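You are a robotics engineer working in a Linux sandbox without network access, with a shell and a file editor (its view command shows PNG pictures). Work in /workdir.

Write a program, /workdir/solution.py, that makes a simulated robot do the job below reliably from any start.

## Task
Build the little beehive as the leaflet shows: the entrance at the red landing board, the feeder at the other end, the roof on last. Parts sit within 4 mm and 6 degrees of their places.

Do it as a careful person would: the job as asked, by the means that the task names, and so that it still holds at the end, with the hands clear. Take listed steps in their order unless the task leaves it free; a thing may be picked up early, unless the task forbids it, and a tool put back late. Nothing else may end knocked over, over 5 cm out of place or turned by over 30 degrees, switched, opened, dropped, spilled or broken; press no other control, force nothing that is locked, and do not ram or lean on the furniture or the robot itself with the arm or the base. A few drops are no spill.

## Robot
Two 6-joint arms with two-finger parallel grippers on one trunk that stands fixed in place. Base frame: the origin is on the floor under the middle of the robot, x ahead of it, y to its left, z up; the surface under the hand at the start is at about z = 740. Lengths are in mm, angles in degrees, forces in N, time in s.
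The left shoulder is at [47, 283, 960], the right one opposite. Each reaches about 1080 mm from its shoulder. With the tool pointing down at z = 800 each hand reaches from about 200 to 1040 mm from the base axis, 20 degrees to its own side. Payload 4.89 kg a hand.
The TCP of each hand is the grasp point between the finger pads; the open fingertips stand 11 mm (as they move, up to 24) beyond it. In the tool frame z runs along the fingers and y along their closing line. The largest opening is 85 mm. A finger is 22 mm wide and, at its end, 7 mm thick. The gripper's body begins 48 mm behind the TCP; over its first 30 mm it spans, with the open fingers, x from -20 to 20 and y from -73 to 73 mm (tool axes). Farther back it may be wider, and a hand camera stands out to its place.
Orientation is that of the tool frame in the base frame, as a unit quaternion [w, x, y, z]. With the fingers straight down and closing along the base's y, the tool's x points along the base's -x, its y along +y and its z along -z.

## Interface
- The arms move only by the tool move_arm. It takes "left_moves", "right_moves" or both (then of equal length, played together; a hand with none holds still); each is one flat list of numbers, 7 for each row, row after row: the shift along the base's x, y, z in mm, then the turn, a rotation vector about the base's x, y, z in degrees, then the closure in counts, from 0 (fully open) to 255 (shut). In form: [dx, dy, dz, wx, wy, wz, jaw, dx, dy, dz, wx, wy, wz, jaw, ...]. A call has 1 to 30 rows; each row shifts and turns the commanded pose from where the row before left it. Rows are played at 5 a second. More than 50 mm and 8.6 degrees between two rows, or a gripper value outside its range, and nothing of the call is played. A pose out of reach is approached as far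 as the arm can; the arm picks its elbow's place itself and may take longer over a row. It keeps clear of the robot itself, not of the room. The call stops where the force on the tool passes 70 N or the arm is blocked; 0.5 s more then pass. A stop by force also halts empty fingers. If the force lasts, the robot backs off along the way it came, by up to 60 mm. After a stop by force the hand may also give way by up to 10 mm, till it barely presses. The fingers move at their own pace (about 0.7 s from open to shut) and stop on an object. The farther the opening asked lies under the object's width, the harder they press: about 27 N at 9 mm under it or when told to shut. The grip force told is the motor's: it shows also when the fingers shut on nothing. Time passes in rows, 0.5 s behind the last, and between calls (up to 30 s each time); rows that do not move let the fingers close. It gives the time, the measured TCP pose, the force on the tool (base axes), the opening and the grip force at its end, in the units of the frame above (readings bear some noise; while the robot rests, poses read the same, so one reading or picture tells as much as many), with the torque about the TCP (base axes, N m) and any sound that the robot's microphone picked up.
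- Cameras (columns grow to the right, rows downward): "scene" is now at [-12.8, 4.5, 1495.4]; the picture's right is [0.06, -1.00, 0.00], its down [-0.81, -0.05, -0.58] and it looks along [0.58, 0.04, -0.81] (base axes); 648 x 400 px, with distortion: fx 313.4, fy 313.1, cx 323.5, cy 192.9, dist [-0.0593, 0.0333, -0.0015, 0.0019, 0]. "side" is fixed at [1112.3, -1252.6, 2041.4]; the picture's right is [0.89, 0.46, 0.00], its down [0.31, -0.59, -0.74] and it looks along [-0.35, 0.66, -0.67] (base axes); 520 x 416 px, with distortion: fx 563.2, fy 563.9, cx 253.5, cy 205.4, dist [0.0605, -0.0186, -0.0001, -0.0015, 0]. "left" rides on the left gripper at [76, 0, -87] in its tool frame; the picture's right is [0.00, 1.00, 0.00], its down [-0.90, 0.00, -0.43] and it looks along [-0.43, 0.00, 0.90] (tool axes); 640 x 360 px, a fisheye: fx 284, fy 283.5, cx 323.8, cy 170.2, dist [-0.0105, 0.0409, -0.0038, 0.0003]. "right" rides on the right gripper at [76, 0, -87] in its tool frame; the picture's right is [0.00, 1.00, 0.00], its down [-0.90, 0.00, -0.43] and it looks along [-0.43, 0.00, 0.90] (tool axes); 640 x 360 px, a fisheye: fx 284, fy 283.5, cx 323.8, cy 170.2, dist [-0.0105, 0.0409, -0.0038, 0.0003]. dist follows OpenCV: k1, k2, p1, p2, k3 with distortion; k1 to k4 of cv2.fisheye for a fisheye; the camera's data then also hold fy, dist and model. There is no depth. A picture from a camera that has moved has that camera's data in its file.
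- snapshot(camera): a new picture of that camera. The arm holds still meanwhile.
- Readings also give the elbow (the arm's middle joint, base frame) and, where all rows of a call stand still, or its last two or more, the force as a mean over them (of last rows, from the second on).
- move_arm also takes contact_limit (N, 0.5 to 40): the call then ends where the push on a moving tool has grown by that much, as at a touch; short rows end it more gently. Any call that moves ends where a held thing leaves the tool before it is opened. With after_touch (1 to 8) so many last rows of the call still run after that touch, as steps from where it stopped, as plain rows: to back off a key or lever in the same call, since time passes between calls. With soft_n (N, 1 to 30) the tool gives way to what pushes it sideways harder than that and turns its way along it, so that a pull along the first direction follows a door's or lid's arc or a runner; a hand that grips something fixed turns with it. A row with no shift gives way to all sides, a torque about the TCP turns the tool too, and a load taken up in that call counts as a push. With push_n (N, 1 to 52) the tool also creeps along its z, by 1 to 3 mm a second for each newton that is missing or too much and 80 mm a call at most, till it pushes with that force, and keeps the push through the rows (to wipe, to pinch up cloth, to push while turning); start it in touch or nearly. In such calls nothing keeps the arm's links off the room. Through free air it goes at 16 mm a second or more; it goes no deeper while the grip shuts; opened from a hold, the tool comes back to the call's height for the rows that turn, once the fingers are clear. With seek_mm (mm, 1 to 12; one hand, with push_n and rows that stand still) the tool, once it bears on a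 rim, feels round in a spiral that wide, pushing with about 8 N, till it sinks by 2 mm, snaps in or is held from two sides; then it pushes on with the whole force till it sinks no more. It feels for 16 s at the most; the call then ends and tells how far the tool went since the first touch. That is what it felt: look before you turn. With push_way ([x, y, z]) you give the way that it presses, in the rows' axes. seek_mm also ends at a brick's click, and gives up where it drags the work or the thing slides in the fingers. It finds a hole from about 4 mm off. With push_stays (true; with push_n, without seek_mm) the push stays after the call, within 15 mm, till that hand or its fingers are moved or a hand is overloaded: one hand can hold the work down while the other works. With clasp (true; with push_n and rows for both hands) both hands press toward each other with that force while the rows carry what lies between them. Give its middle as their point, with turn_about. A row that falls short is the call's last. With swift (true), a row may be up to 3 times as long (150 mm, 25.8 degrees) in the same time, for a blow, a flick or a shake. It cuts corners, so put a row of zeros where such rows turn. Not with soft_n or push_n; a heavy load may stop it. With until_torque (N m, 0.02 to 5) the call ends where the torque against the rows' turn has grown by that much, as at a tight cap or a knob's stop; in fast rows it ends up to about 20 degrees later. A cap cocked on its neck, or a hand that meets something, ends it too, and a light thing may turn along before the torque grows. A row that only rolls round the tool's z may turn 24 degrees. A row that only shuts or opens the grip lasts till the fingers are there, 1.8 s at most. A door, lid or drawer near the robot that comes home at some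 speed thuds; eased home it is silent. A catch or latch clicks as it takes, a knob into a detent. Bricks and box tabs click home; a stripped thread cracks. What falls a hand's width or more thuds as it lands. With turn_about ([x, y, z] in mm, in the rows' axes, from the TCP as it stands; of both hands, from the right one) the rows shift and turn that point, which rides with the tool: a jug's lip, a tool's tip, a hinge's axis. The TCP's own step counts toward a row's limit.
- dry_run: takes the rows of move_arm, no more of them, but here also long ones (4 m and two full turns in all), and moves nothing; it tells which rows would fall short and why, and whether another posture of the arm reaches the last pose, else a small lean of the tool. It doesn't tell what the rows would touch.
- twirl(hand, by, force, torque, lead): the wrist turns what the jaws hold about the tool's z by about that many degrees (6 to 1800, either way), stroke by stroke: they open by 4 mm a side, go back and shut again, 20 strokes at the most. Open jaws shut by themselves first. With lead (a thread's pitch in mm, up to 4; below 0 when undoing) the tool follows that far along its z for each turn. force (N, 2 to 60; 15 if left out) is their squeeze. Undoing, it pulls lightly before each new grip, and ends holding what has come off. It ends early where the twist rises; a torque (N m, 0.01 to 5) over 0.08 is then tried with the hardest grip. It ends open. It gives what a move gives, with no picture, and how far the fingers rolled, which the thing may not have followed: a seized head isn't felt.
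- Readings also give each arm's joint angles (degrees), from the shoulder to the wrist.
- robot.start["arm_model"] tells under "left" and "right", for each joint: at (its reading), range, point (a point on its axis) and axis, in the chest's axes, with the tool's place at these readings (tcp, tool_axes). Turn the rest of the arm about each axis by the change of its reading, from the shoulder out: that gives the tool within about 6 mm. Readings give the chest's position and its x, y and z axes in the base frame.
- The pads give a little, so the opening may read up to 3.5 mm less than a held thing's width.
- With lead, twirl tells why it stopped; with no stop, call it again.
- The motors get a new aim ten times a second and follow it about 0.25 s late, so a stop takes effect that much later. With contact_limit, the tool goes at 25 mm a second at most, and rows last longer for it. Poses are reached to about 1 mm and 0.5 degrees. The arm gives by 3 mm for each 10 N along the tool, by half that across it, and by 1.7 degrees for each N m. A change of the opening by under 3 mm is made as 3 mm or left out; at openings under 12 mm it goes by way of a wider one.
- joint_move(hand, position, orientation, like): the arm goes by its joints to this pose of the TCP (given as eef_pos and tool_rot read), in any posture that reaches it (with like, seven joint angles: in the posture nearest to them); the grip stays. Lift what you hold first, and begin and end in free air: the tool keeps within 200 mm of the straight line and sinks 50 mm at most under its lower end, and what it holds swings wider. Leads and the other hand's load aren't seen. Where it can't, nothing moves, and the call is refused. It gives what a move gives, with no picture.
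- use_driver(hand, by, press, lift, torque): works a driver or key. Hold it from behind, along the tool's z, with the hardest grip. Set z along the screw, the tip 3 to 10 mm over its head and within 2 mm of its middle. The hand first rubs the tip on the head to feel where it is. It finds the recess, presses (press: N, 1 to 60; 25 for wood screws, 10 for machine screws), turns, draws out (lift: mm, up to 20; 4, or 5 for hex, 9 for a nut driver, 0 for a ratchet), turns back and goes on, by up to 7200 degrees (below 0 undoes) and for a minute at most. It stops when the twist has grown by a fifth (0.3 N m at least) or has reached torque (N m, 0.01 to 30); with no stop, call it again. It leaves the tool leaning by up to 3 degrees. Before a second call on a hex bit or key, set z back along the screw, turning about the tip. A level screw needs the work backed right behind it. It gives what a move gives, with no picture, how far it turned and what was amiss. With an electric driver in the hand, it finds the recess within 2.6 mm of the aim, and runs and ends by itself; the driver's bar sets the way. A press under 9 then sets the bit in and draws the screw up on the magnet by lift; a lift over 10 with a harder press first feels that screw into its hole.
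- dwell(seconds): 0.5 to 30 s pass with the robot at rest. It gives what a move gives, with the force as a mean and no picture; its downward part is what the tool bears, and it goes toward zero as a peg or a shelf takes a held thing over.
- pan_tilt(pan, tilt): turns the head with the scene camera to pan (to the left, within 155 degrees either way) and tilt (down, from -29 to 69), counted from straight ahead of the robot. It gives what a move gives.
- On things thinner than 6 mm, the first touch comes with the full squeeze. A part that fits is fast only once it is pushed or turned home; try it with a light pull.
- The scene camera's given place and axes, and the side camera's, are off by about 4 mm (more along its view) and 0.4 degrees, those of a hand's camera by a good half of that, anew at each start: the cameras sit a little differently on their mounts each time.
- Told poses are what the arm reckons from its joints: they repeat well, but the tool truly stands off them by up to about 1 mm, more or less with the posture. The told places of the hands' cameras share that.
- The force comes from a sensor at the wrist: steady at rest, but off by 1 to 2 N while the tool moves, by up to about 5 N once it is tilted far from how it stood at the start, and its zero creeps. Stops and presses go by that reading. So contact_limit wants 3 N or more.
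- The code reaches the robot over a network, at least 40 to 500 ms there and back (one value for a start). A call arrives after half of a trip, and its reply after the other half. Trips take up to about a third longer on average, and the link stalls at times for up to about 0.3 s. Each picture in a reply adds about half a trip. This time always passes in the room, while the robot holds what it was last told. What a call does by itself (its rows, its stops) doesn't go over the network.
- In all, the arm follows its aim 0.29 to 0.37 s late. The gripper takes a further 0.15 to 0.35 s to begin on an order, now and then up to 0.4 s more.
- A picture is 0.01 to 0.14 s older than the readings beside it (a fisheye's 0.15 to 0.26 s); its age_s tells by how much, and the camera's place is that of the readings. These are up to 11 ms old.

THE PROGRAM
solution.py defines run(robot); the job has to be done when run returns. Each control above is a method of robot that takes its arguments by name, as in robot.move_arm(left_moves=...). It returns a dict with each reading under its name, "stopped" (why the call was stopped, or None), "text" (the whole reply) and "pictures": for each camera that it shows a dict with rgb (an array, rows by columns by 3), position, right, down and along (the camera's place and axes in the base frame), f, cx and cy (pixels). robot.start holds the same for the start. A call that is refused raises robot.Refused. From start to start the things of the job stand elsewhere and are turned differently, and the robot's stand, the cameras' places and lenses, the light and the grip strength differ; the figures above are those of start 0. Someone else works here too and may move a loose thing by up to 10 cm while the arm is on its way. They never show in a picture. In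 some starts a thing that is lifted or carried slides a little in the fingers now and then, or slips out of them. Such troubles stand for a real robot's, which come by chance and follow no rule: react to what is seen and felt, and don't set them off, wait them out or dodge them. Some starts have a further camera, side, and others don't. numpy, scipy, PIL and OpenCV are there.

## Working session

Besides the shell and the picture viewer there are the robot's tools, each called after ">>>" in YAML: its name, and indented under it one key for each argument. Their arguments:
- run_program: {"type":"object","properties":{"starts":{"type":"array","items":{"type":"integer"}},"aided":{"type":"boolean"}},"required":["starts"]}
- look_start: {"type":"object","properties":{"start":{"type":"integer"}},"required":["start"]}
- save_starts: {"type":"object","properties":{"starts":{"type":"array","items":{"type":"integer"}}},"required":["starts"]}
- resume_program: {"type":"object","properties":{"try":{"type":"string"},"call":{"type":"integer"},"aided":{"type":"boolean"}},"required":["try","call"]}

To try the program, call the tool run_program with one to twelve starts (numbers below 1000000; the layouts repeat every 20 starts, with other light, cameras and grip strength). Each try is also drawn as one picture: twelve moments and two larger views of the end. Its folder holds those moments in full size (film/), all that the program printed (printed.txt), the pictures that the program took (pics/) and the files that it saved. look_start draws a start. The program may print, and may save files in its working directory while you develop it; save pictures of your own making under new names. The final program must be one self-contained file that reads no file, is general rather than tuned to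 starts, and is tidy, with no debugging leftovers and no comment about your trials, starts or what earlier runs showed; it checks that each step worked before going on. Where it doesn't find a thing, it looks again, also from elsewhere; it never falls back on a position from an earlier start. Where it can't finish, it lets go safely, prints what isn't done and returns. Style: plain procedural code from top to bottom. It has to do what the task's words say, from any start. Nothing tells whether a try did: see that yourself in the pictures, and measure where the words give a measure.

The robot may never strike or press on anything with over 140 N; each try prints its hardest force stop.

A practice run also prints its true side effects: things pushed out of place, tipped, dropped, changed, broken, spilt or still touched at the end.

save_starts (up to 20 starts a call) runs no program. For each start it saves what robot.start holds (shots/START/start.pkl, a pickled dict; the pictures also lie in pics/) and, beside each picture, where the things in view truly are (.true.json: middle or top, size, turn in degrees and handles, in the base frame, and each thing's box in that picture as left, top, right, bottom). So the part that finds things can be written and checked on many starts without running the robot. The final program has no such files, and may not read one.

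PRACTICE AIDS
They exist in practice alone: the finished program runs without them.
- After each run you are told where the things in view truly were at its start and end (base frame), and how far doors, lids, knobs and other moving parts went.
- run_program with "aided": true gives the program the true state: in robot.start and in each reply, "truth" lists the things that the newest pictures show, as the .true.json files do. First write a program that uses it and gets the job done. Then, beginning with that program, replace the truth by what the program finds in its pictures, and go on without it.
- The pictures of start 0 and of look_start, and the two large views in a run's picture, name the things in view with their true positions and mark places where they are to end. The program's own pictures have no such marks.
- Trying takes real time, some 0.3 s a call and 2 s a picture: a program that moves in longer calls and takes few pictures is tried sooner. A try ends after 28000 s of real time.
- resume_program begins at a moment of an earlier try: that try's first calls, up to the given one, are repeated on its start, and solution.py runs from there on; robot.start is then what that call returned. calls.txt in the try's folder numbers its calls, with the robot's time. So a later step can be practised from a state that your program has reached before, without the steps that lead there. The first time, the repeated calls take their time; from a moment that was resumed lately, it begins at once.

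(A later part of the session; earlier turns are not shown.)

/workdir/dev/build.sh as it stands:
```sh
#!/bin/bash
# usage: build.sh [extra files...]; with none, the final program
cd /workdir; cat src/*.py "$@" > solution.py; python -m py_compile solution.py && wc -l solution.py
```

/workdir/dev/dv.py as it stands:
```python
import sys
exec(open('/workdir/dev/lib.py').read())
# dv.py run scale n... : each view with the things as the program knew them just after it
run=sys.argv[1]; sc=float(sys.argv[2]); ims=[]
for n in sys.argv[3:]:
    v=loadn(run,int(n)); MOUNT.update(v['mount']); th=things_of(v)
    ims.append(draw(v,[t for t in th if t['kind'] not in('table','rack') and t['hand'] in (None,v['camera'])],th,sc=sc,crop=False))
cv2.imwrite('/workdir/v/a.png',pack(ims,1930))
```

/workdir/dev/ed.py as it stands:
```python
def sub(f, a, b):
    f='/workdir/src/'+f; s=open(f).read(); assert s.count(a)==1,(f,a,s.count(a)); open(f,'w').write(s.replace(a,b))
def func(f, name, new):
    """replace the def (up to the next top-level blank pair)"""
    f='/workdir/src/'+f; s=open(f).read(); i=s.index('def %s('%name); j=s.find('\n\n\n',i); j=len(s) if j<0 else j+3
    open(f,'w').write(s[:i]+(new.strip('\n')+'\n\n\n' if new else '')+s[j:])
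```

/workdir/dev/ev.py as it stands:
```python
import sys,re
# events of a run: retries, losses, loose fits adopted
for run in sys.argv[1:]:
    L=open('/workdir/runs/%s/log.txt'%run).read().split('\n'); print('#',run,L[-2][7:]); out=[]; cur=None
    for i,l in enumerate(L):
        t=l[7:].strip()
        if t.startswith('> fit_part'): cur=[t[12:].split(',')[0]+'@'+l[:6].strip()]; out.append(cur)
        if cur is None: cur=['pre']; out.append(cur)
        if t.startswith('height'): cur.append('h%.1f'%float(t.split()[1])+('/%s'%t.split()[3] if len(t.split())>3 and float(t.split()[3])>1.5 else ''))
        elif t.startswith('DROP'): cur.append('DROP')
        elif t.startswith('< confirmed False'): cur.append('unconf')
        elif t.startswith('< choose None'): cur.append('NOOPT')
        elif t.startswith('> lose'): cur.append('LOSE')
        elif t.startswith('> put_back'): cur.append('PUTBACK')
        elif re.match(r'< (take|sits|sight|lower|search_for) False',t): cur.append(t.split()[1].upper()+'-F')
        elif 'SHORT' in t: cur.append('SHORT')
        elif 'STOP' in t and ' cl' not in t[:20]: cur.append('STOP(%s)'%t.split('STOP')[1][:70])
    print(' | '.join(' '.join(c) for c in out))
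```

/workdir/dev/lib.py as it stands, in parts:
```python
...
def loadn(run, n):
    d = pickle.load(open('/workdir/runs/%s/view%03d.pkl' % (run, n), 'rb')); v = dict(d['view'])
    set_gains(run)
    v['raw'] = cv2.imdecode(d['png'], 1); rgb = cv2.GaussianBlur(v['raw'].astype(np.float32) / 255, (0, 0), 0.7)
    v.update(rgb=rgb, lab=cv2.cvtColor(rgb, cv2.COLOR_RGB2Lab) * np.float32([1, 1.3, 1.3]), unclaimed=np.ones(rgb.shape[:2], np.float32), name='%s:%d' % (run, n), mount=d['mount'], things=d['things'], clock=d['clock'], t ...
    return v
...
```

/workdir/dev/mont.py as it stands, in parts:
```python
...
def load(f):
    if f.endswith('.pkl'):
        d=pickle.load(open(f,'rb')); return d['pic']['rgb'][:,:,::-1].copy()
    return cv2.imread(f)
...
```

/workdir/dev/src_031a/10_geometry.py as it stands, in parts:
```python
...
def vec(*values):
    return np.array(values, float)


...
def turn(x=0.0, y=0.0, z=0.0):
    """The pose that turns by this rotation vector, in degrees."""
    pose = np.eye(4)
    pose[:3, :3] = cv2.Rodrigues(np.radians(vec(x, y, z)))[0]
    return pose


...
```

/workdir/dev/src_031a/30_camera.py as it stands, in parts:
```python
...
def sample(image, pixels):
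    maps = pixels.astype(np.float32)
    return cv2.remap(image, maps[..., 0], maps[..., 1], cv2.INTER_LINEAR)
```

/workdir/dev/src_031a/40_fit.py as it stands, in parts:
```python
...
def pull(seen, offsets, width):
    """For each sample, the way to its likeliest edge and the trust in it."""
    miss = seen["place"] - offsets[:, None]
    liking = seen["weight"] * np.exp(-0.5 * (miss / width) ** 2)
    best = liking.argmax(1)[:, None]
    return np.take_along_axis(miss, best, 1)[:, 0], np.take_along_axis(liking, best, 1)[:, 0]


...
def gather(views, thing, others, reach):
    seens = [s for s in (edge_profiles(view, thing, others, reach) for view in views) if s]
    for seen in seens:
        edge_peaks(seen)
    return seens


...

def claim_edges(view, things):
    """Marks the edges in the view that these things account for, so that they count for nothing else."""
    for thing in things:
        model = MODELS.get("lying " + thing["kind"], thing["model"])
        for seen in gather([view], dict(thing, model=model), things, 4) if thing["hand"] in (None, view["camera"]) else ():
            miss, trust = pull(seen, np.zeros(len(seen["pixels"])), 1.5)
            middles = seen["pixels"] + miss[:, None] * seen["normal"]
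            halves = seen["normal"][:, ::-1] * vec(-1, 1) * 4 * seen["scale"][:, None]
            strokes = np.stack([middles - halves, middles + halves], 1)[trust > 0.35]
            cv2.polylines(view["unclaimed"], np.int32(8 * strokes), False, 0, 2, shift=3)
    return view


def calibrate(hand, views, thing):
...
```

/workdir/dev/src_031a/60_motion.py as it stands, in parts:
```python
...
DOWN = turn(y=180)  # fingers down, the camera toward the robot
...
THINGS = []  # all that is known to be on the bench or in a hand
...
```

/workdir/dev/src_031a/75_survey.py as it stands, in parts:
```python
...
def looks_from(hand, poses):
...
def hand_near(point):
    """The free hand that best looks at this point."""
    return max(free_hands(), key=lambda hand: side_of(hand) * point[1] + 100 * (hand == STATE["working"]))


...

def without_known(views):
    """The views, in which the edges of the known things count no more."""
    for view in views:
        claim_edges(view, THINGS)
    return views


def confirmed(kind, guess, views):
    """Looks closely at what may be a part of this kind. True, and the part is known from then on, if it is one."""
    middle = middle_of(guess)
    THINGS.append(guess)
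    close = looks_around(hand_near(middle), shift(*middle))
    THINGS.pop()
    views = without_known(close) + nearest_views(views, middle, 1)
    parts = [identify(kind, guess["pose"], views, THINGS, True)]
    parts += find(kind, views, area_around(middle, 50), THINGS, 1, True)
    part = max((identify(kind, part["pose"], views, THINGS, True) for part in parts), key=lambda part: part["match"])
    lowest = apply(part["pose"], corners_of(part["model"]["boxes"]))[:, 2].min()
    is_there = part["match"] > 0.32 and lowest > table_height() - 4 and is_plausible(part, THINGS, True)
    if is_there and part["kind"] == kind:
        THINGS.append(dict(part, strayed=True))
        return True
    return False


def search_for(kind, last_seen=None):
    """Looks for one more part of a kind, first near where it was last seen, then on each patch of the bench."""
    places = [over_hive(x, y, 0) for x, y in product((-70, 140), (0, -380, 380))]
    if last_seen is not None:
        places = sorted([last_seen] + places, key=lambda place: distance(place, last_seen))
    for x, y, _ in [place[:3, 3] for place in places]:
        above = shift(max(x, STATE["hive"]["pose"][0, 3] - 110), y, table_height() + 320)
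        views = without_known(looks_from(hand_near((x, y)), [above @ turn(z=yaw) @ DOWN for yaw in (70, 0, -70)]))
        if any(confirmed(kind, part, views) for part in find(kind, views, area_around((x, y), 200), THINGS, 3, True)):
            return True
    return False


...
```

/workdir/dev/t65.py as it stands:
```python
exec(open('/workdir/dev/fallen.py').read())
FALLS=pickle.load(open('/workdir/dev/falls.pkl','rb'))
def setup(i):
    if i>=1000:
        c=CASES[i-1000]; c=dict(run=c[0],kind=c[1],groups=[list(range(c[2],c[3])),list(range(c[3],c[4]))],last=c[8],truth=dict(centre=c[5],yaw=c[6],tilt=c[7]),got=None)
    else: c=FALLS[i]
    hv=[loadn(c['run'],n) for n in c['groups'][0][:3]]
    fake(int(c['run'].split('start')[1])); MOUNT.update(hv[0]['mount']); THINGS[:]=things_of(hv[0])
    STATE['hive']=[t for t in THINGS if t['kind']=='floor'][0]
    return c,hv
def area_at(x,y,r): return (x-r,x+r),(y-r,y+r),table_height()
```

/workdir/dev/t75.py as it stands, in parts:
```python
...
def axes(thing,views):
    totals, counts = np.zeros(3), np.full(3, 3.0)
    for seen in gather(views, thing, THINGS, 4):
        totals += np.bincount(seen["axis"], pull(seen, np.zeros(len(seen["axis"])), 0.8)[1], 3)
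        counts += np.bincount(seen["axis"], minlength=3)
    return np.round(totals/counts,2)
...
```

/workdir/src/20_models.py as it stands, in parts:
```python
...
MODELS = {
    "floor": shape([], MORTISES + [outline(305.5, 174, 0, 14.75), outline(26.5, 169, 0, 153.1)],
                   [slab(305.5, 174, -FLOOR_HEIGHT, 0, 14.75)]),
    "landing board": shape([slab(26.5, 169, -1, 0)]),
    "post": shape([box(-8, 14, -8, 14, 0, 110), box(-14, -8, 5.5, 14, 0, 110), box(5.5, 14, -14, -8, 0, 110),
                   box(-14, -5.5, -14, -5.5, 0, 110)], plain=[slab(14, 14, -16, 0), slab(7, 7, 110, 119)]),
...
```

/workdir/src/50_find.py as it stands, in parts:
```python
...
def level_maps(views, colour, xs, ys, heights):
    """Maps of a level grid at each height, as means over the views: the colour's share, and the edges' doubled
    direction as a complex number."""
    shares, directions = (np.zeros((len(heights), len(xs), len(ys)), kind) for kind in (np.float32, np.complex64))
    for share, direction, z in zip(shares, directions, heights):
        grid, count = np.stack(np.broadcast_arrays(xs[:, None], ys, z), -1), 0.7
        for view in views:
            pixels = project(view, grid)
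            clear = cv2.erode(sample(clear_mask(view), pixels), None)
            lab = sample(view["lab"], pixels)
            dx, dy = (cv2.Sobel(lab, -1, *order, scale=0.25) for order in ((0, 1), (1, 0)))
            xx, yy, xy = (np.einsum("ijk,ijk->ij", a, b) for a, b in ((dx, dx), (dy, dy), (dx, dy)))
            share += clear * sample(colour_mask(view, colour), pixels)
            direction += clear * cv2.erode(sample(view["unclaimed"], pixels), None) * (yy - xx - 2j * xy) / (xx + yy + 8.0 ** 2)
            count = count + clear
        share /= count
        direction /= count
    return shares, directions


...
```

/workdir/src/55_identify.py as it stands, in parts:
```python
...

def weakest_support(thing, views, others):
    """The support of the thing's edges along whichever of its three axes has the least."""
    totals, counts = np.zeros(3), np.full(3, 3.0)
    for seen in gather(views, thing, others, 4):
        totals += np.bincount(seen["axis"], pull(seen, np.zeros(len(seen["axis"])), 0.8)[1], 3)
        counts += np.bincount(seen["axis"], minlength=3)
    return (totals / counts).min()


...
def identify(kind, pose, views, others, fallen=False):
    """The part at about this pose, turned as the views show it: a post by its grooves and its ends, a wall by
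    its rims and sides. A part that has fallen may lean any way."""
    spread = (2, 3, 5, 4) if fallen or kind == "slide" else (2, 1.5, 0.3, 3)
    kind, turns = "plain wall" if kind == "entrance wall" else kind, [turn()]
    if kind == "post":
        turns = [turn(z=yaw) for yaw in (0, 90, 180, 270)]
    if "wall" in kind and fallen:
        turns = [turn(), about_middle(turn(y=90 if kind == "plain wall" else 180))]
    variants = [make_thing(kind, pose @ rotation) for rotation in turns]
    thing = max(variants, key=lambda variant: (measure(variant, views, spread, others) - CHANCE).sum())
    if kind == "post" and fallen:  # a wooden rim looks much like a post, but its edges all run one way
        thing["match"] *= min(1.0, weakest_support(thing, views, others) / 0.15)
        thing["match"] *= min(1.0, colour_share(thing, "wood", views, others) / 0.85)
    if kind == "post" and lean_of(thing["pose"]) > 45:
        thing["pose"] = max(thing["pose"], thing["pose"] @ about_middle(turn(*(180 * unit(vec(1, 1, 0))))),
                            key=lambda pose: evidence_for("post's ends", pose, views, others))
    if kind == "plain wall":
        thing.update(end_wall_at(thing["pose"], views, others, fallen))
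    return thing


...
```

```bash
cd /workdir && python - <<'E'
exec(open('dev/ed.py').read())
func('55_identify.py','weakest_support','''
def support_by_axis(thing, views, others):
    """The support of the thing's edges along each of its three axes."""
    totals, counts = np.zeros(3), np.full(3, 3.0)
    for seen in gather(views, thing, others, 4):
        totals += np.bincount(seen["axis"], pull(seen, np.zeros(len(seen["axis"])), 0.8)[1], 3)
        counts += np.bincount(seen["axis"], minlength=3)
    return totals / counts
''')
sub('55_identify.py','''    if kind == "post" and fallen:  # a wooden rim looks much like a post, but its edges all run one way
        thing["match"] *= min(1.0, weakest_support(thing, views, others) / 0.15)
''','''    if kind == "frame" and fallen:  # a wooden rim looks much like a top bar or a post, but its edges all run one way
        thing["match"] *= min(1.0, support_by_axis(thing, views, others)[1] / 0.22)
    if kind == "post" and fallen:
        thing["match"] *= min(1.0, support_by_axis(thing, views, others).min() / 0.15)
''')
func('40_fit.py','claim_edges','''
def claim_edges(view, things):
    """Marks the edges in the view that these things account for, so that they count for nothing else."""
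    for thing in [thing for thing in things if thing["hand"] in (None, view["camera"])]:
        model = MODELS.get("lying " + thing["kind"], thing["model"])
        for seen in gather([view], dict(thing, model=model), things, 4):
            miss, trust = pull(seen, np.zeros(len(seen["pixels"])), 1.5)
            middles = seen["pixels"] + miss[:, None] * seen["normal"]
            halves = seen["normal"][:, ::-1] * vec(-1, 1) * 4 * seen["scale"][:, None]
            strokes = np.stack([middles - halves, middles + halves], 1)[trust > 0.35]
            cv2.polylines(view["unclaimed"], np.int32(8 * strokes), False, 0, 2, shift=3)
    return view
''')
func('75_survey.py','without_known','')
sub('75_survey.py','without_known(close) +','[claim_edges(view, THINGS) for view in close] +')
sub('75_survey.py','''        views = without_known(looks_from(hand_near((x, y)), [above @ turn(z=yaw) @ DOWN for yaw in (70, 0, -70)]))
''','''        poses = [above @ turn(z=yaw) @ DOWN for yaw in (70, 0, -70)]
        views = [claim_edges(view, THINGS) for view in looks_from(hand_near((x, y)), poses)]
''')
sub('50_find.py','''            direction += clear * cv2.erode(sample(view["unclaimed"], pixels), None) * (yy - xx - 2j * xy) / (xx + yy + 8.0 ** 2)
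''','''            unclaimed = cv2.erode(sample(view["unclaimed"], pixels), None)
            direction += clear * unclaimed * (yy - xx - 2j * xy) / (xx + yy + 8.0 ** 2)
''')
E
tail -c 200 src/40_fit.py | cat -A | tail -3; grep -n "weakest" src/* dev/tail.py; cat dev/x6.py dev/x6a.py; python - <<'E'
import pickle,collections
F=pickle.load(open('/workdir/dev/falls.pkl','rb'))
print(len(F)); print([(i,c['kind'][:5],c['truth'] and c['truth']['tilt']) for i,c in enumerate(F) if i>=56 and c['truth'] and c['truth']['centre'][2]>700 and c['truth']['tilt']>15])
E
```

```text
        thing["pose"], errors = thing["pose"] @ nudge(step[6:12]), step[12:]$
$
$


# ---- forced drops on the way to the seat
_take = take; _TAKEN = {}; _ARMED = [None]
def take(hand, part, grip):
    ok = _take(hand, part, grip); kind = part["kind"]
    if ok and not part.get("strayed"):
        _TAKEN[kind] = _TAKEN.get(kind, 0) + 1
        if _TAKEN[kind] in _DROPS.get(kind, ()): _ARMED[0] = part
    return ok
_play = play
def play(hand, poses, opening=None, **options):
    part = _ARMED[0]
    if not part or part["hand"] != hand: return _play(hand, poses, opening, **options)
    _ARMED[0] = None
    rng = np.random.default_rng(int(abs(part["home"][0, 3]) * 1000)); n = int(rng.integers(*_ROWS(min(len(poses) - 3, 27)))); w = part["grip"]["width"]
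    rows = np.reshape(rows_through(hand, poses[:n + 3])[hand + "_moves"], (-1, 7)); rows[n:, 6] = round(255 * (1 - (w + 2) / WIDEST))
    log("DROP", part["kind"], n, len(poses)); call("move_arm", **{hand + "_moves": rows.ravel().tolist()}); set_jaws(hand, w + 3); set_jaws(hand, 0)
    return "left the tool"
_fp = fit_part
def fit_part(kind, seat):
    ok = _fp(kind, seat)
    if not ok: print("FAILED", kind)
    return True
_ROWS = lambda n: (0, n)
_DROPS = {"feeder": (1,), "frame": (2,), "crown board": (1,), "roof": (1,)}
129
[(58, 'side ', 69), (60, 'side ', 91), (61, 'side ', 28), (65, 'slide', 180), (68, 'post', 90), (70, 'plain', 88), (75, 'plain', 87), (76, 'entra', 106), (78, 'plain', 86), (82, 'plain', 22), (83, 'post', 90), (84, 'side ', 116), (85, 'plain', 87), (87, 'side ', 71), (89, 'entra', 31), (91, 'plain', 87), (92, 'entra', 85), (93, 'feede', 90), (101, 'post', 90), (103, 'frame', 90), (108, 'feede', 76), (109, 'frame', 75), (110, 'feede', 76), (111, 'frame', 90), (114, 'post', 90), (116, 'side ', 169), (119, 'plain', 90), (120, 'post', 90), (121, 'side ', 102), (122, 'plain', 82), (123, 'post', 90), (125, 'plain', 80), (126, 'post', 90), (128, 'frame', 89)]
```

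```bash
cd /workdir && cat > dev/x6c.py <<'E'
_ROWS = lambda n: (0, n)
_DROPS = {"frame": (1, 3)}
E
dev/build.sh dev/tail.py dev/x6.py dev/x6c.py && timeout 560 python dev/t70.py 109 111 98 103
```

```text
1924 solution.py
109 025_31 frame tilt 75 (81s) [0.42 off 285 L4][0.36 off 1 L74][0.26 off 237 L5] | [0.05 off 221 L29]>[0.01 off 218 L13] | [0.07 off 207 L23]>[0.03 off 197 L7] | [0.02 off 245 L4]>[0.01 off 243 L6] | [0.03 off 266 L19]>[0.04 off 270 L15]
111 025_33 frame tilt 90 (103s) [0.46 off 3 L90][0.32 off 264 L178][0.31 off 353 L3] | [0.39 off 1 L90]>[0.38 off 1 L90]
98 025_23 frame tilt 0 (85s) [0.62 off 2 L3] | [0.65 off 73 L0]>[0.02 off 75 L10]
103 025_24 frame tilt 90 (79s) [0.32 off 0 L88][0.27 off 69 L166] | [0.09 off 299 L28]>[0.02 off 295 L26] | [0.09 off 267 L88]>[0.01 off 266 L88] | [0.06 off 161 L28]>[0.00 off 161 L32] | [0.23 off 261 L11]>[0.05 off 267 L10]
```

>>> run_program:
  starts: [220,223,224,226,227,233]
  aided: true

```text
start 220: the program ran to its end; ended at 4625 s after 1151 calls; force stops 0; side effects: none; picture: runs/031_start220/film.png
truly, at the start (base frame, mm): grooved post middle [370.0, 130.0, 810.0], turned -90.0 degrees; grooved post middle [370.0, 72.0, 810.0], turned -90.0 degrees; grooved post middle [370.0, 14.0, 810.0], turned -90.0 degrees; grooved post middle [370.0, -44.0, 810.0], turned -90.0 degrees; notched side wall middle [652.0, 318.0, 803.0], turned -90.0 degrees; notched side wall middle [610.0, 318.0, 803.0], turned -90.0 degrees; plain end wall middle [568.0, 388.0, 803.0], turned -90.0 degrees; entrance wall middle [563.0, 248.0, 803.0], turned -90.0 degrees; entrance slide middle [662.0, 104.0, 747.0], turned -134.0 degrees; syrup feeder middle [602.0, -225.0, 799.0], turned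 -90.0 degrees; comb frame middle [602.0, -261.0, 800.0], turned -90.0 degrees; comb frame middle [602.0, -297.0, 800.0], turned -90.0 degrees; comb frame middle [602.0, -333.0, 800.0], turned -90.0 degrees; comb frame middle [602.0, -369.0, 800.0], turned -90.0 degrees; comb frame middle [602.0, -405.0, 800.0], turned -90.0 degrees; crown board middle [406.0, -357.0, 752.0], turned -89.0 degrees
truly, at the end (base frame, mm): grooved post middle [602.0, -108.0, 816.0], turned -92.0 degrees; grooved post middle [468.0, 128.0, 815.0], turned 92.0 degrees; grooved post middle [602.0, 128.0, 815.0], turned 2.0 degrees; grooved post middle [468.0, -108.0, 816.0], turned -179.0 degrees; notched side wall middle [468.0, 10.0, 819.0], turned 90.0 degrees; notched side wall middle [603.0, 9.0, 819.0], turned -90.0 degrees; plain end wall middle [535.0, 128.0, 819.0], turned 0.0 degrees; entrance wall middle [534.0, -113.0, 819.0], turned 0.0 degrees; entrance slide middle [535.0, -124.0, 787.0], turned 0.0 degrees; syrup feeder middle [535.0, 99.0, 827.0], turned 90.0 degrees; comb frame middle [535.0, -80.0, 828.0], turned -91.0 degrees; comb frame middle [603.0, -296.0, 800.0], turned -90.0 degrees; comb frame middle [603.0, -334.0, 800.0], turned -90.0 degrees; comb frame middle [607.0, -313.0, 808.0], turned -91.0 degrees; comb frame middle [535.0, 64.0, 828.0], turned -90.0 degrees; crown board middle [534.0, 9.0, 886.0], turned -90.0 degrees
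FAILED frame
FAILED frame
FAILED frame
The hive is built.

start 223: the program ran to its end; ended at 1711 s after 554 calls; force stops 0; side effects: none; picture: runs/031_start223/film.png
truly, at the start (base frame, mm): grooved post middle [270.0, 130.0, 810.0], turned -90.0 degrees; grooved post middle [270.0, 72.0, 810.0], turned -90.0 degrees; grooved post middle [270.0, 14.0, 810.0], turned -90.0 degrees; grooved post middle [270.0, -44.0, 810.0], turned -90.0 degrees; notched side wall middle [552.0, 318.0, 803.0], turned -90.0 degrees; notched side wall middle [510.0, 318.0, 803.0], turned -90.0 degrees; plain end wall middle [468.0, 388.0, 803.0], turned -90.0 degrees; entrance wall middle [463.0, 248.0, 803.0], turned -90.0 degrees; entrance slide middle [270.0, -86.0, 781.0], turned 0.0 degrees; syrup feeder middle [502.0, -225.0, 799.0], turned -90.0 degrees; comb frame middle [502.0, -261.0, 800.0], turned -90.0 degrees; comb frame middle [502.0, -297.0, 800.0], turned -90.0 degrees; comb frame middle [502.0, -333.0, 800.0], turned -90.0 degrees; comb frame middle [502.0, -369.0, 800.0], turned -90.0 degrees; comb frame middle [502.0, -405.0, 800.0], turned -90.0 degrees; crown board middle [295.0, -348.0, 752.0], turned -93.0 degrees
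truly, at the end (base frame, mm): grooved post middle [502.0, -108.0, 815.0], turned -92.0 degrees; grooved post middle [503.0, 128.0, 815.0], turned 0.0 degrees; grooved post middle [369.0, 128.0, 815.0], turned 90.0 degrees; grooved post middle [368.0, -108.0, 815.0], turned -180.0 degrees; notched side wall middle [368.0, 10.0, 819.0], turned 90.0 degrees; notched side wall middle [503.0, 10.0, 819.0], turned -90.0 degrees; plain end wall middle [435.0, 128.0, 819.0], turned 0.0 degrees; entrance wall middle [436.0, -113.0, 819.0], turned 0.0 degrees; entrance slide middle [435.0, -124.0, 787.0], turned 0.0 degrees; syrup feeder middle [436.0, 100.0, 827.0], turned 90.0 degrees; comb frame middle [436.0, -80.0, 828.0], turned -90.0 degrees; comb frame middle [435.0, -44.0, 828.0], turned -90.0 degrees; comb frame middle [436.0, -8.0, 828.0], turned -90.0 degrees; comb frame middle [435.0, 28.0, 828.0], turned 90.0 degrees; comb frame middle [437.0, 64.0, 828.0], turned -90.0 degrees; crown board middle [435.0, 9.0, 886.0], turned -90.0 degrees
The hive is built.

start 224: the program ran to its end; ended at 8632 s after 2883 calls; force stops 0; side effects: none; picture: runs/031_start224/film.png
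truly, at the start (base frame, mm): grooved post middle [470.0, 130.0, 810.0], turned -90.0 degrees; grooved post middle [470.0, 72.0, 810.0], turned -90.0 degrees; grooved post middle [470.0, 14.0, 810.0], turned -90.0 degrees; grooved post middle [470.0, -44.0, 810.0], turned -90.0 degrees; notched side wall middle [752.0, 318.0, 803.0], turned -90.0 degrees; notched side wall middle [710.0, 318.0, 803.0], turned -90.0 degrees; plain end wall middle [668.0, 388.0, 803.0], turned -90.0 degrees; entrance wall middle [663.0, 248.0, 803.0], turned -90.0 degrees; entrance slide middle [470.0, -86.0, 781.0], turned 0.0 degrees; syrup feeder middle [702.0, -225.0, 799.0], turned -90.0 degrees; comb frame middle [702.0, -261.0, 800.0], turned -90.0 degrees; comb frame middle [702.0, -297.0, 800.0], turned -90.0 degrees; comb frame middle [702.0, -333.0, 800.0], turned -90.0 degrees; comb frame middle [702.0, -369.0, 800.0], turned -90.0 degrees; comb frame middle [702.0, -405.0, 800.0], turned -90.0 degrees; crown board middle [507.0, -315.0, 752.0], turned -95.0 degrees
truly, at the end (base frame, mm): grooved post middle [709.0, -108.0, 817.0], turned -90.0 degrees; grooved post middle [560.0, 130.0, 821.0], turned 90.0 degrees; grooved post middle [709.0, 134.0, 818.0], turned 0.0 degrees; grooved post middle [559.0, -107.0, 821.0], turned -180.0 degrees; notched side wall middle [559.0, 11.0, 819.0], turned -90.0 degrees; notched side wall middle [709.0, 11.0, 819.0], turned -90.0 degrees; plain end wall middle [636.0, 133.0, 819.0], turned 1.0 degrees; entrance wall middle [635.0, -112.0, 819.0], turned -1.0 degrees; entrance slide middle [635.0, -124.0, 787.0], turned -1.0 degrees; syrup feeder middle [635.0, 106.0, 811.0], turned 88.0 degrees; comb frame middle [633.0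, -75.0, 806.0], turned -92.0 degrees; comb frame middle [635.0, 85.0, 810.0], turned -93.0 degrees; comb frame middle [626.0, 67.0, 815.0], turned -96.0 degrees; comb frame middle [628.0, 6.0, 797.0], turned -180.0 degrees; comb frame middle [633.0, -57.0, 806.0], turned -92.0 degrees; crown board middle [515.0, -403.0, 752.0], turned -92.0 degrees
FAILED frame
FAILED frame
FAILED frame
FAILED crown board
FAILED cork
The hive is built.

start 226: the program ran to its end; ended at 1540 s after 527 calls; force stops 0; side effects: none; picture: runs/031_start226/film.png
truly, at the start (base frame, mm): grooved post middle [320.0, 130.0, 810.0], turned -90.0 degrees; grooved post middle [320.0, 72.0, 810.0], turned -90.0 degrees; grooved post middle [320.0, 14.0, 810.0], turned -90.0 degrees; grooved post middle [320.0, -44.0, 810.0], turned -90.0 degrees; notched side wall middle [602.0, 318.0, 803.0], turned -90.0 degrees; notched side wall middle [560.0, 318.0, 803.0], turned -90.0 degrees; plain end wall middle [518.0, 388.0, 803.0], turned -90.0 degrees; entrance wall middle [513.0, 248.0, 803.0], turned -90.0 degrees; entrance slide middle [320.0, -86.0, 781.0], turned 0.0 degrees; syrup feeder middle [552.0, -225.0, 799.0], turned -90.0 degrees; comb frame middle [552.0, -261.0, 800.0], turned -90.0 degrees; comb frame middle [552.0, -297.0, 800.0], turned -90.0 degrees; comb frame middle [552.0, -333.0, 800.0], turned -90.0 degrees; comb frame middle [552.0, -369.0, 800.0], turned -90.0 degrees; comb frame middle [552.0, -405.0, 800.0], turned -90.0 degrees; crown board middle [355.0, -329.0, 752.0], turned -84.0 degrees
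truly, at the end (base frame, mm): grooved post middle [552.0, -108.0, 815.0], turned -90.0 degrees; grooved post middle [552.0, 128.0, 815.0], turned 0.0 degrees; grooved post middle [419.0, 128.0, 815.0], turned 90.0 degrees; grooved post middle [418.0, -108.0, 815.0], turned 180.0 degrees; notched side wall middle [419.0, 10.0, 819.0], turned 90.0 degrees; notched side wall middle [553.0, 10.0, 819.0], turned -90.0 degrees; plain end wall middle [486.0, 128.0, 819.0], turned 0.0 degrees; entrance wall middle [485.0, -112.0, 819.0], turned 0.0 degrees; entrance slide middle [485.0, -124.0, 787.0], turned 0.0 degrees; syrup feeder middle [485.0, 100.0, 827.0], turned 90.0 degrees; comb frame middle [485.0, -80.0, 828.0], turned -90.0 degrees; comb frame middle [485.0, -44.0, 828.0], turned -90.0 degrees; comb frame middle [485.0, -8.0, 828.0], turned -90.0 degrees; comb frame middle [486.0, 28.0, 828.0], turned -90.0 degrees; comb frame middle [485.0, 64.0, 828.0], turned -90.0 degrees; crown board middle [485.0, 10.0, 886.0], turned -90.0 degrees
The hive is built.

start 227: the program ran to its end; ended at 2492 s after 710 calls; force stops 0; side effects: none; picture: runs/031_start227/film.png
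truly, at the start (base frame, mm): grooved post middle [320.0, 30.0, 810.0], turned -90.0 degrees; grooved post middle [320.0, -28.0, 810.0], turned -90.0 degrees; grooved post middle [320.0, -86.0, 810.0], turned -90.0 degrees; grooved post middle [320.0, -144.0, 810.0], turned -90.0 degrees; notched side wall middle [602.0, 218.0, 803.0], turned -90.0 degrees; notched side wall middle [560.0, 218.0, 803.0], turned -90.0 degrees; plain end wall middle [518.0, 288.0, 803.0], turned -90.0 degrees; entrance wall middle [513.0, 148.0, 803.0], turned -90.0 degrees; entrance slide middle [320.0, -186.0, 781.0], turned 0.0 degrees; syrup feeder middle [552.0, -325.0, 799.0], turned -90.0 degrees; comb frame middle [552.0, -361.0, 800.0], turned -90.0 degrees; comb frame middle [552.0, -397.0, 800.0], turned -90.0 degrees; comb frame middle [552.0, -433.0, 800.0], turned -90.0 degrees; comb frame middle [552.0, -469.0, 800.0], turned -90.0 degrees; comb frame middle [552.0, -505.0, 800.0], turned -90.0 degrees; crown board middle [346.0, -427.0, 752.0], turned -87.0 degrees
truly, at the end (base frame, mm): grooved post middle [418.0, -208.0, 816.0], turned -180.0 degrees; grooved post middle [418.0, 28.0, 815.0], turned 90.0 degrees; grooved post middle [552.0, 28.0, 815.0], turned 1.0 degrees; grooved post middle [552.0, -208.0, 816.0], turned -90.0 degrees; notched side wall middle [417.0, -89.0, 819.0], turned 90.0 degrees; notched side wall middle [552.0, -89.0, 819.0], turned -90.0 degrees; plain end wall middle [485.0, 28.0, 819.0], turned 0.0 degrees; entrance wall middle [486.0, -213.0, 819.0], turned 0.0 degrees; entrance slide middle [487.0, -224.0, 787.0], turned 0.0 degrees; syrup feeder middle [484.0, 1.0, 827.0], turned 90.0 degrees; comb frame middle [484.0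, -180.0, 828.0], turned -90.0 degrees; comb frame middle [484.0, -35.0, 828.0], turned -90.0 degrees; comb frame middle [484.0, -108.0, 828.0], turned -90.0 degrees; comb frame middle [484.0, -71.0, 828.0], turned -90.0 degrees; comb frame middle [483.0, -236.0, 810.0], turned -90.0 degrees; crown board middle [485.0, -89.0, 886.0], turned -89.0 degrees
solution.py:1871: UserWarning: Gimbal lock detected. Setting third angle to zero since it is not possible to uniquely determine all angles.
  log('<', name, _short(r), *([_short(a[name != 'sits'] if name != 'confirmed' else THINGS[-1])] if name in ('sits', 'take', 'confirmed', 'grasp') else []))
solution.py:1861: UserWarning: Gimbal lock detected. Setting third angle to zero since it is not possible to uniquely determine all angles.
  if isinstance(x, (list, tuple)): return '(' + ', '.join(_short(i) for i in x[:6]) + ')'
FAILED frame
The hive is built.

start 233: the program ran to its end; ended at 1383 s after 500 calls; force stops 0; side effects: none; picture: runs/031_start233/film.png
truly, at the start (base frame, mm): grooved post middle [270.0, 230.0, 810.0], turned -90.0 degrees; grooved post middle [270.0, 172.0, 810.0], turned -90.0 degrees; grooved post middle [270.0, 114.0, 810.0], turned -90.0 degrees; grooved post middle [270.0, 56.0, 810.0], turned -90.0 degrees; notched side wall middle [552.0, 418.0, 803.0], turned -90.0 degrees; notched side wall middle [510.0, 418.0, 803.0], turned -90.0 degrees; plain end wall middle [468.0, 488.0, 803.0], turned -90.0 degrees; entrance wall middle [463.0, 348.0, 803.0], turned -90.0 degrees; entrance slide middle [270.0, 14.0, 781.0], turned 0.0 degrees; syrup feeder middle [502.0, -125.0, 799.0], turned -90.0 degrees; comb frame middle [502.0, -161.0, 800.0],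 turned -90.0 degrees; comb frame middle [502.0, -197.0, 800.0], turned -90.0 degrees; comb frame middle [502.0, -233.0, 800.0], turned -90.0 degrees; comb frame middle [502.0, -269.0, 800.0], turned -90.0 degrees; comb frame middle [502.0, -305.0, 800.0], turned -90.0 degrees; crown board middle [315.0, -225.0, 752.0], turned -87.0 degrees
truly, at the end (base frame, mm): grooved post middle [502.0, -8.0, 815.0], turned -91.0 degrees; grooved post middle [502.0, 228.0, 815.0], turned 0.0 degrees; grooved post middle [368.0, -8.0, 815.0], turned 180.0 degrees; grooved post middle [368.0, 227.0, 815.0], turned 90.0 degrees; notched side wall middle [369.0, 110.0, 819.0], turned -90.0 degrees; notched side wall middle [502.0, 110.0, 819.0], turned 90.0 degrees; plain end wall middle [435.0, 227.0, 819.0], turned 0.0 degrees; entrance wall middle [436.0, -12.0, 819.0], turned 0.0 degrees; entrance slide middle [435.0, -24.0, 787.0], turned 0.0 degrees; syrup feeder middle [436.0, 200.0, 827.0], turned 90.0 degrees; comb frame middle [435.0, 20.0, 828.0], turned -90.0 degrees; comb frame middle [436.0, 56.0, 828.0], turned -90.0 degrees; comb frame middle [436.0, 92.0, 828.0], turned -90.0 degrees; comb frame middle [436.0, 128.0, 828.0], turned -90.0 degrees; comb frame middle [436.0, 164.0, 828.0], turned -90.0 degrees; crown board middle [436.0, 110.0, 886.0], turned -90.0 degrees
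The hive is built.
```

```bash
cd /workdir && python dev/ev.py 031_start220 031_start223 031_start224 031_start226 031_start227 031_start233 | sed -E 's/.*(feeder@)/\1/' | cut -c1-1500; cat dev/tr.py
```

```text
# 031_start220  END real 6737 cpu 3229
feeder@693.5 h0.8 h0.3 | frame@748.1 DROP LOWER-F LOSE h5.5 h5.6 | frame@933.3 h5.8 h5.7 | frame@979.3 DROP LOWER-F LOSE unconf NOOPT NOOPT LOSE TAKE-F LOSE TAKE-F LOSE TAKE-F LOSE TAKE-F LOSE TAKE-F LOSE TAKE-F LOSE TAKE-F | frame@2049.1 LOSE TAKE-F LOSE TAKE-F LOSE TAKE-F LOSE TAKE-F LOSE TAKE-F LOSE TAKE-F LOSE TAKE-F LOSE TAKE-F LOSE TAKE-F | frame@3231.7 LOSE TAKE-F LOSE TAKE-F LOSE TAKE-F LOSE TAKE-F LOSE TAKE-F LOSE TAKE-F LOSE TAKE-F LOSE TAKE-F LOSE TAKE-F | crown board@4414.1 h0.7 h0.1 | cork@4505.4 h1.8 h-0.2 | roof@4548.6 h21.0 h0.5
# 031_start223  END real 2644 cpu 613
feeder@625.4 h0.5 h0.1 | frame@680.3 DROP LOWER-F LOSE h5.6 h5.7 | frame@868.9 h5.3 h5.0 | frame@915.0 DROP LOWER-F LOSE unconf unconf unconf unconf NOOPT h0.6 h0.6 | frame@1425.6 h0.8 h0.6 | frame@1494.5 h1.0 h1.0 | crown board@1542.1 h0.3 h-0.2 | cork@1587.7 h3.7 h0.2 | roof@1633.5 h20.1 h-1.8
# 031_start224  END real 11869 cpu 4354
feeder@592.8 h0.1 h0.1 | frame@644.2 DROP LOWER-F LOSE unconf unconf SEARCH_FOR-F h5.4 h5.4 | frame@1158.4 DROP LOWER-F LOSE unconf SEARCH_FOR-F h82.9/8.7 h82.2/9.6 SIGHT-F h81.8/9.3 SIGHT-F SIGHT-F h79.5/7.4 SIGHT-F SIGHT-F h78.4/6.4 SIGHT-F SIGHT-F h77.7/5.3 SIGHT-F SIGHT-F h76.5/4.1 SIGHT-F SIGHT-F h75.3/3.0 LOWER-F SIGHT-F LOWER-F PUTBACK h73.4 h73.6 h73.6 h73.8 h73.8 h73.8 h73.8 h73.5 LOWER-F SIGHT-F SIGHT-F h73.6 SIGHT-F SIGHT-F h73.5 SIGHT-F SIGHT-F h73.6 SIGHT-F SIGHT-F h73.7 SIGHT-F SIGHT-F h73.9 SIGHT-F SIGHT-F h73.7 SIGHT-F SIGHT-F h73.8 SIGHT-F SIGHT-F h73.8 LOWER-F PUTBACK h73.5 h73.5 h73.5 h73.4 h73.7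 h73.6 h73.7 h73.4 LOWER-F SIGHT-F SIGHT-F h73.3 SIGHT-F SIGHT-F h73.4 SIGHT-F SIGHT-F h73.6 SIGHT-F SIGHT-F h73.4 SIGHT-F SIGHT-F h73.2 SIGHT-F SIGHT-F h73.2 SIGHT-F SIGHT-F h73.3 SIGHT-F SIGHT-F h73.5 LOWER-F PUTBACK h73.8 h73.8 h73.3 h73.5 h73.4 h73.5 h73.5 h73.4 LOWER-F SIGHT-F SIGHT-F h72.8 SIGHT-F SIGHT-F h73.2 SIGHT-F SIGHT-F h73.0 SIGHT-F SIGHT-F h73.1 SIGHT-F SIGHT-F h73.4 SIGHT-F SIGHT-F h73.5 SIGHT-F SIGHT-F h73.4 SIGHT-F SIGHT-F h73.4 LOWER-F STOP( row 24 (right hand): the held thing left the tool; the commanded pose) PUTBACK SIGHT-F SIGHT-F h5.2 h5.1 | frame@2831.2 LOSE unconf unconf unconf unconf SEARCH_FOR-F TAKE-F unconf SEARCH_FOR-F | frame@3644.0 unconf unconf unconf SEARCH_FOR-F | frame@4086.6 unconf SEARCH_FOR-F | crown board@4417.6 h10.8 h11.2 h11.3 h10.9 h7.8/1.6 h5.0/2.0 h4.7/1.9 h5.8/3.6 LOWER-F h6.1/3.5 h8.7 h8.8 h8.8 h8.6 h9.2 h7.8 h8.9 LOW
# 031_start226  END real 2311 cpu 445
feeder@670.9 h0.2 h0.2 | frame@727.9 DROP LOWER-F LOSE h6.4 h5.2 | frame@920.8 h6.2 h5.0 | frame@969.3 DROP LOWER-F LOSE NOOPT h0.4 h0.3 | frame@1240.0 h1.2 h0.6 | frame@1312.3 h0.8 h0.3 | crown board@1361.3 h0.4 h0.1 | cork@1407.1 h2.2 h0.1 | roof@1454.7 h20.1 h0.8
# 031_start227  END real 4318 cpu 1866
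feeder@618.1 h1.0 h0.7 | frame@668.3 DROP LOWER-F LOSE NOOPT NOOPT h4.8 h5.9 | frame@848.8 DROP LOWER-F LOSE NOOPT h5.0 h5.0 | frame@1101.1 h-0.0 h-1.1 | frame@1166.2 h0.0 h-0.7 | frame@1209.9 NOOPT NOOPT LOSE unconf SHORT unconf NOOPT NOOPT NOOPT NOOPT LOSE NOOPT NOOPT NOOPT NOOPT LOSE unconf NOOPT NOOPT NOOPT NOOPT LOSE NOOPT NOOPT NOOPT NOOPT LOSE unconf | crown board@2031.6 h-0.0 h-0.7 | cork@2119.3 h2.2 h-0.2 | roof@2161.8 LOSE TAKE-F STOP( row 6 (left hand): the held thing left the tool; the commanded pose i) LOSE TAKE-F h19.7 h-1.4
# 031_start233  END real 2136 cpu 407
feeder@591.0 h1.0 h0.7 | frame@650.0 DROP LOWER-F LOSE h6.0 h4.8 | frame@858.2 h5.8 h5.2 | frame@904.0 DROP LOWER-F LOSE h1.1 h1.1 | frame@1098.9 h0.9 h0.8 | frame@1167.8 h1.0 h1.0 | crown board@1215.7 h0.6 h0.6 | cork@1259.4 h2.4 h0.7 | roof@1305.0 h20.0 h0.5
import sys,re
# tr.py run t0 t1 [level]: the main lines of a log between two times
run=sys.argv[1]; t0,t1=float(sys.argv[2]),float(sys.argv[3]); lvl=int(sys.argv[4]) if len(sys.argv)>4 else 0
for l in open('/workdir/runs/%s/log.txt'%run):
    try: t=float(l[:6])
    except ValueError: print(l.rstrip()); continue
    s=l[7:].strip()
    if not t0<=t<=t1: continue
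    if lvl==0 and not (re.match(r'(< (choose|take|confirmed|sits|lower|search_for|find )|> (fit_part|put_back|set_anew)|DROP|height|DRY)',s) or 'TRUE' in s or ('STOP' in s and ' cl' not in s[:20])): continue
    if lvl==1 and re.match(r'(fit (rails|notch|post\'s)|best rack|[<>] sight|> (find|choose|lower|deliver|sits|confirmed|lose|take)|< (lose|let_go))',s): continue
    print(l[:6],re.sub(r'\.\d(?=[,\]])','',s).replace(', ',',')[:190])
```

```bash
cd /workdir && python dev/tr.py 031_start220 979 1500 1 | grep -v -E "^ *[0-9.]+ (best|\. )" | cut -c1-170 | head -60; grep -n -m8 "grasp False" -B12 runs/031_start220/log.txt | sed -n 1,14p | cut -c1-200
```

```text
 979.3 LOOK 96 right
 979.3 < sits True frame[535,63,780,-0,0,179]m0.78
 979.3 < deliver True
 979.3 < fit_part True
 979.3 > fit_part (frame,[-18,0,17,0,0,90])
 979.3 < choose (right,frame[601,-369,753,-0,0,-0]m0.66,grip[-0,0,98,180,0,180],[-18,0,17,0,0,90])
 979.3 > measure_hive (right)
 979.3 < measure_hive None
 985.2 > grasp (right,frame[601,-369,753,-0,0,-0]m0.66,grip[-0,0,98,180,0,180])
 985.2 LOOK 97 right
 985.2 fit frame  d [0.33,0.51,0.17,-0,-0.01,0.13] sup 0.77 n 64 [601,-369,753,-0,0,-0]
 994.7 < grasp True frame[-0,0,98,180,0,180]m0.77
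 996.8 < take True frame[-0,0,98,180,0,180]m0.77
 996.8 DROP frame 6 19
1003.3 LOOK 98 right TRUE comb frame off [25,-68,-158] yaw -90.0 tilt 0
1003.3 < lower False
1003.3 > search_for (frame,[577,-228,912,0,0,0])
1008.9 LOOK 99 right
1013.4 LOOK 100 right
1017.8 LOOK 101 right
1017.8 < find (frame[364,-323,773,28,-0,90]m0.40,frame[602,-321,761,3,0,178]m0.38)
1057.4 LOOK 102 right
1062.5 LOOK 103 right
1067.8 LOOK 104 right
1072.9 LOOK 105 right
1072.9 fit frame  d [-0.18,-0.97,1.65,0.07,0.34,0.21] sup 0.12 n 861 [365,-323,775,28,-0,90]
1072.9 < find ()
1072.9 fit frame  d [0.13,-0.01,0.02,-0.02,-0.02,-0.01] sup 0.12 n 861 [365,-323,775,28,-0,90]
1072.9 < confirmed False post rack[370,-77,757,0,0,-90]m0.46
1113.5 LOOK 106 right
1118.6 LOOK 107 right
1123.6 LOOK 108 right
1128.7 LOOK 109 right
1128.7 fit frame  d [-0.22,-3.29,0.24,-4.33,-0,-0.11] sup 0.40 n 526 [602,-315,761,-0,-0,178]
1128.7 < find (frame[611,-316,738,0,0,178]m0.40)
1128.7 fit frame  d [0,-0.52,0.03,-0.62,0.05,-0.02] sup 0.40 n 526 [602,-313,761,-1,0,178]
1128.7 fit frame  d [0.04,-0.04,-0.02,-0.05,-0.02,0.01] sup 0.40 n 228 [611,-316,738,0,0,178]
1128.7 < confirmed True frame[611,-316,738,0,0,178]m0.40
1128.7 < search_for True
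1128.7 < deliver False
1128.7 < choose None
1128.7 < choose None
1128.7 < choose (right,frame[601,-333,753,-0,0,-0]m0.66,grip[-0,0,105,180,0,180],[-18,0,17,0,0,90])
1128.7 > measure_hive (right)
1167.9 LOOK 110 right
1176.3 LOOK 111 right
1176.3 fit floor  d [-0.01,0,0.16,0,0,0.01] sup 0.54 n 2226 [535,9,763,0,0,-90]
1176.3 < measure_hive None
1182.8 > grasp (right,frame[601,-333,753,-0,0,-0]m0.66,grip[-0,0,105,180,0,180])
1182.8 LOOK 112 right
1182.8 fit frame  d [0.97,-0.61,0.06,0,0.01,-0.09] sup 0.77 n 65 [602,-334,753,-0,0,-0]
1190.9 < grasp False frame[602,-334,753,-0,0,-0]m0.77
1190.9 > search_for (frame,[602,-334,753,-0,0,-0])
1196.0 LOOK 113 right
1200.5 LOOK 114 right
1204.9 LOOK 115 right
1204.9 < find (frame[601,-343,753,5,-0,179]m0.49)
1244.6 LOOK 116 right
1249.6 LOOK 117 right
1254.7 LOOK 118 right
1122-1176.3    best floor  1 d [1.1, -0.1, 0.3, 0.0, 0.0, -0.0] sup 0.54
1123-1176.3    fit floor  d [-0.01, 0.0, 0.16, 0.0, 0.0, 0.01] sup 0.54 n 2226 [535.3, 9.0, 763.8, 0.1, 0.0, -90.3]
1124-1176.3   < measure_hive None
1125-1176.3   > take (right, frame[601.6, -333.5, 753.1, -0.1, 0.0, -0.1]m0.66, grip[-0.0, 0.0, 105.9, 180.0, 0.0, 180.0])
1126-1182.8    . 401 r 21  [601.4, -332.9, 903.7] err [-0.2, 0.5, -0.3] [-0.2, -0.2, -0.2] F [-1.0, -0.1, 0.3] [0.01, -0.14, 0.02] w 84.8 0.0 
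1127-1182.8    > grasp (right, frame[601.6, -333.5, 753.1, -0.1, 0.0, -0.1]m0.66, grip[-0.0, 0.0, 105.9, 180.0, 0.0, 180.0])
1128-1182.8     LOOK 112 right 
1129-1182.8     fit frame  d [0.97, -0.61, 0.06, 0.0, 0.01, -0.09] sup 0.77 n 65 [602.5, -334.1, 753.1, -0.1, 0.0, -0.2]
1130-1185.6     . 403 r 4  [601.4, -332.9, 903.7] err [0.0, 0.0, 0.0] [0.0, 0.0, 0.0] F [-1.1, -0.4, 0.6] [0.06, -0.15, 0.02] w 22.5 0.0 
1131-1187.9     . 404 r 7  [602.6, -333.4, 877.4] err [0.0, 0.6, 3.9] [0.2, 0.1, -0.1] F [-3.1, -0.2, 11.4] [0.19, -0.08, 0.02] w 22.9 1.0 
1132-1189.2     . 405 r 9 cl6 [602.7, -333.6, 877.7] err [0.1, 0.4, 18.7] [0.1, 0.2, -0.1] F [-1.0, -1.2, 2.9] [0.07, -0.1, 0.01] w 22.1 0.0 STOP row 3 (right hand):  row's lin
1133-1190.9     . 406 r 4  [602.1, -334.1, 903.6] err [-0.5, -0.1, -0.4] [-0.1, -0.3, 0.3] F [0.0, -0.3, 0.2] [0.05, 0.0, -0.01] w 22.5 0.0 
1134:1190.9    < grasp False frame[602.5, -334.1, 753.1, -0.1, 0.0, -0.2]m0.77
--
```

```bash
cd /workdir && python dev/dv.py 031_start220 1.0 100 106 107 108 109 112 && python - <<'E'
exec(open('/workdir/dev/lib.py').read())
v=loadn('031_start220',106); print([t for t in v['truth'] if 'frame' in t['name']])
E
```

```text
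[{'name': 'comb frame', 'centre': [535.0, -80.0, 828.0], 'size': [16.0, 144.0, 92.0], 'yaw': -91.0, 'tilt': 0, 'foot_top_z': [782.0, 874.0]}, {'name': 'comb frame', 'centre': [603.0, -297.0, 800.0], 'size': [16.0, 144.0, 92.0], 'yaw': -90.0, 'tilt': 0, 'foot_top_z': [754.0, 846.0]}, {'name': 'comb frame', 'centre': [603.0, -334.0, 800.0], 'size': [16.0, 144.0, 92.0], 'yaw': -90.0, 'tilt': 0, 'foot_top_z': [754.0, 846.0]}, {'name': 'comb frame', 'centre': [603.0, -316.0, 808.0], 'size': [16.0, 144.0, 92.0], 'yaw': -91.0, 'tilt': 0, 'foot_top_z': [762.0, 854.0]}, {'name': 'comb frame', 'centre': [535.0, 64.0, 828.0], 'size': [16.0, 144.0, 92.0], 'yaw': -90.0, 'tilt': 0, 'foot_top_z': [782.0, 874.0]}]
```

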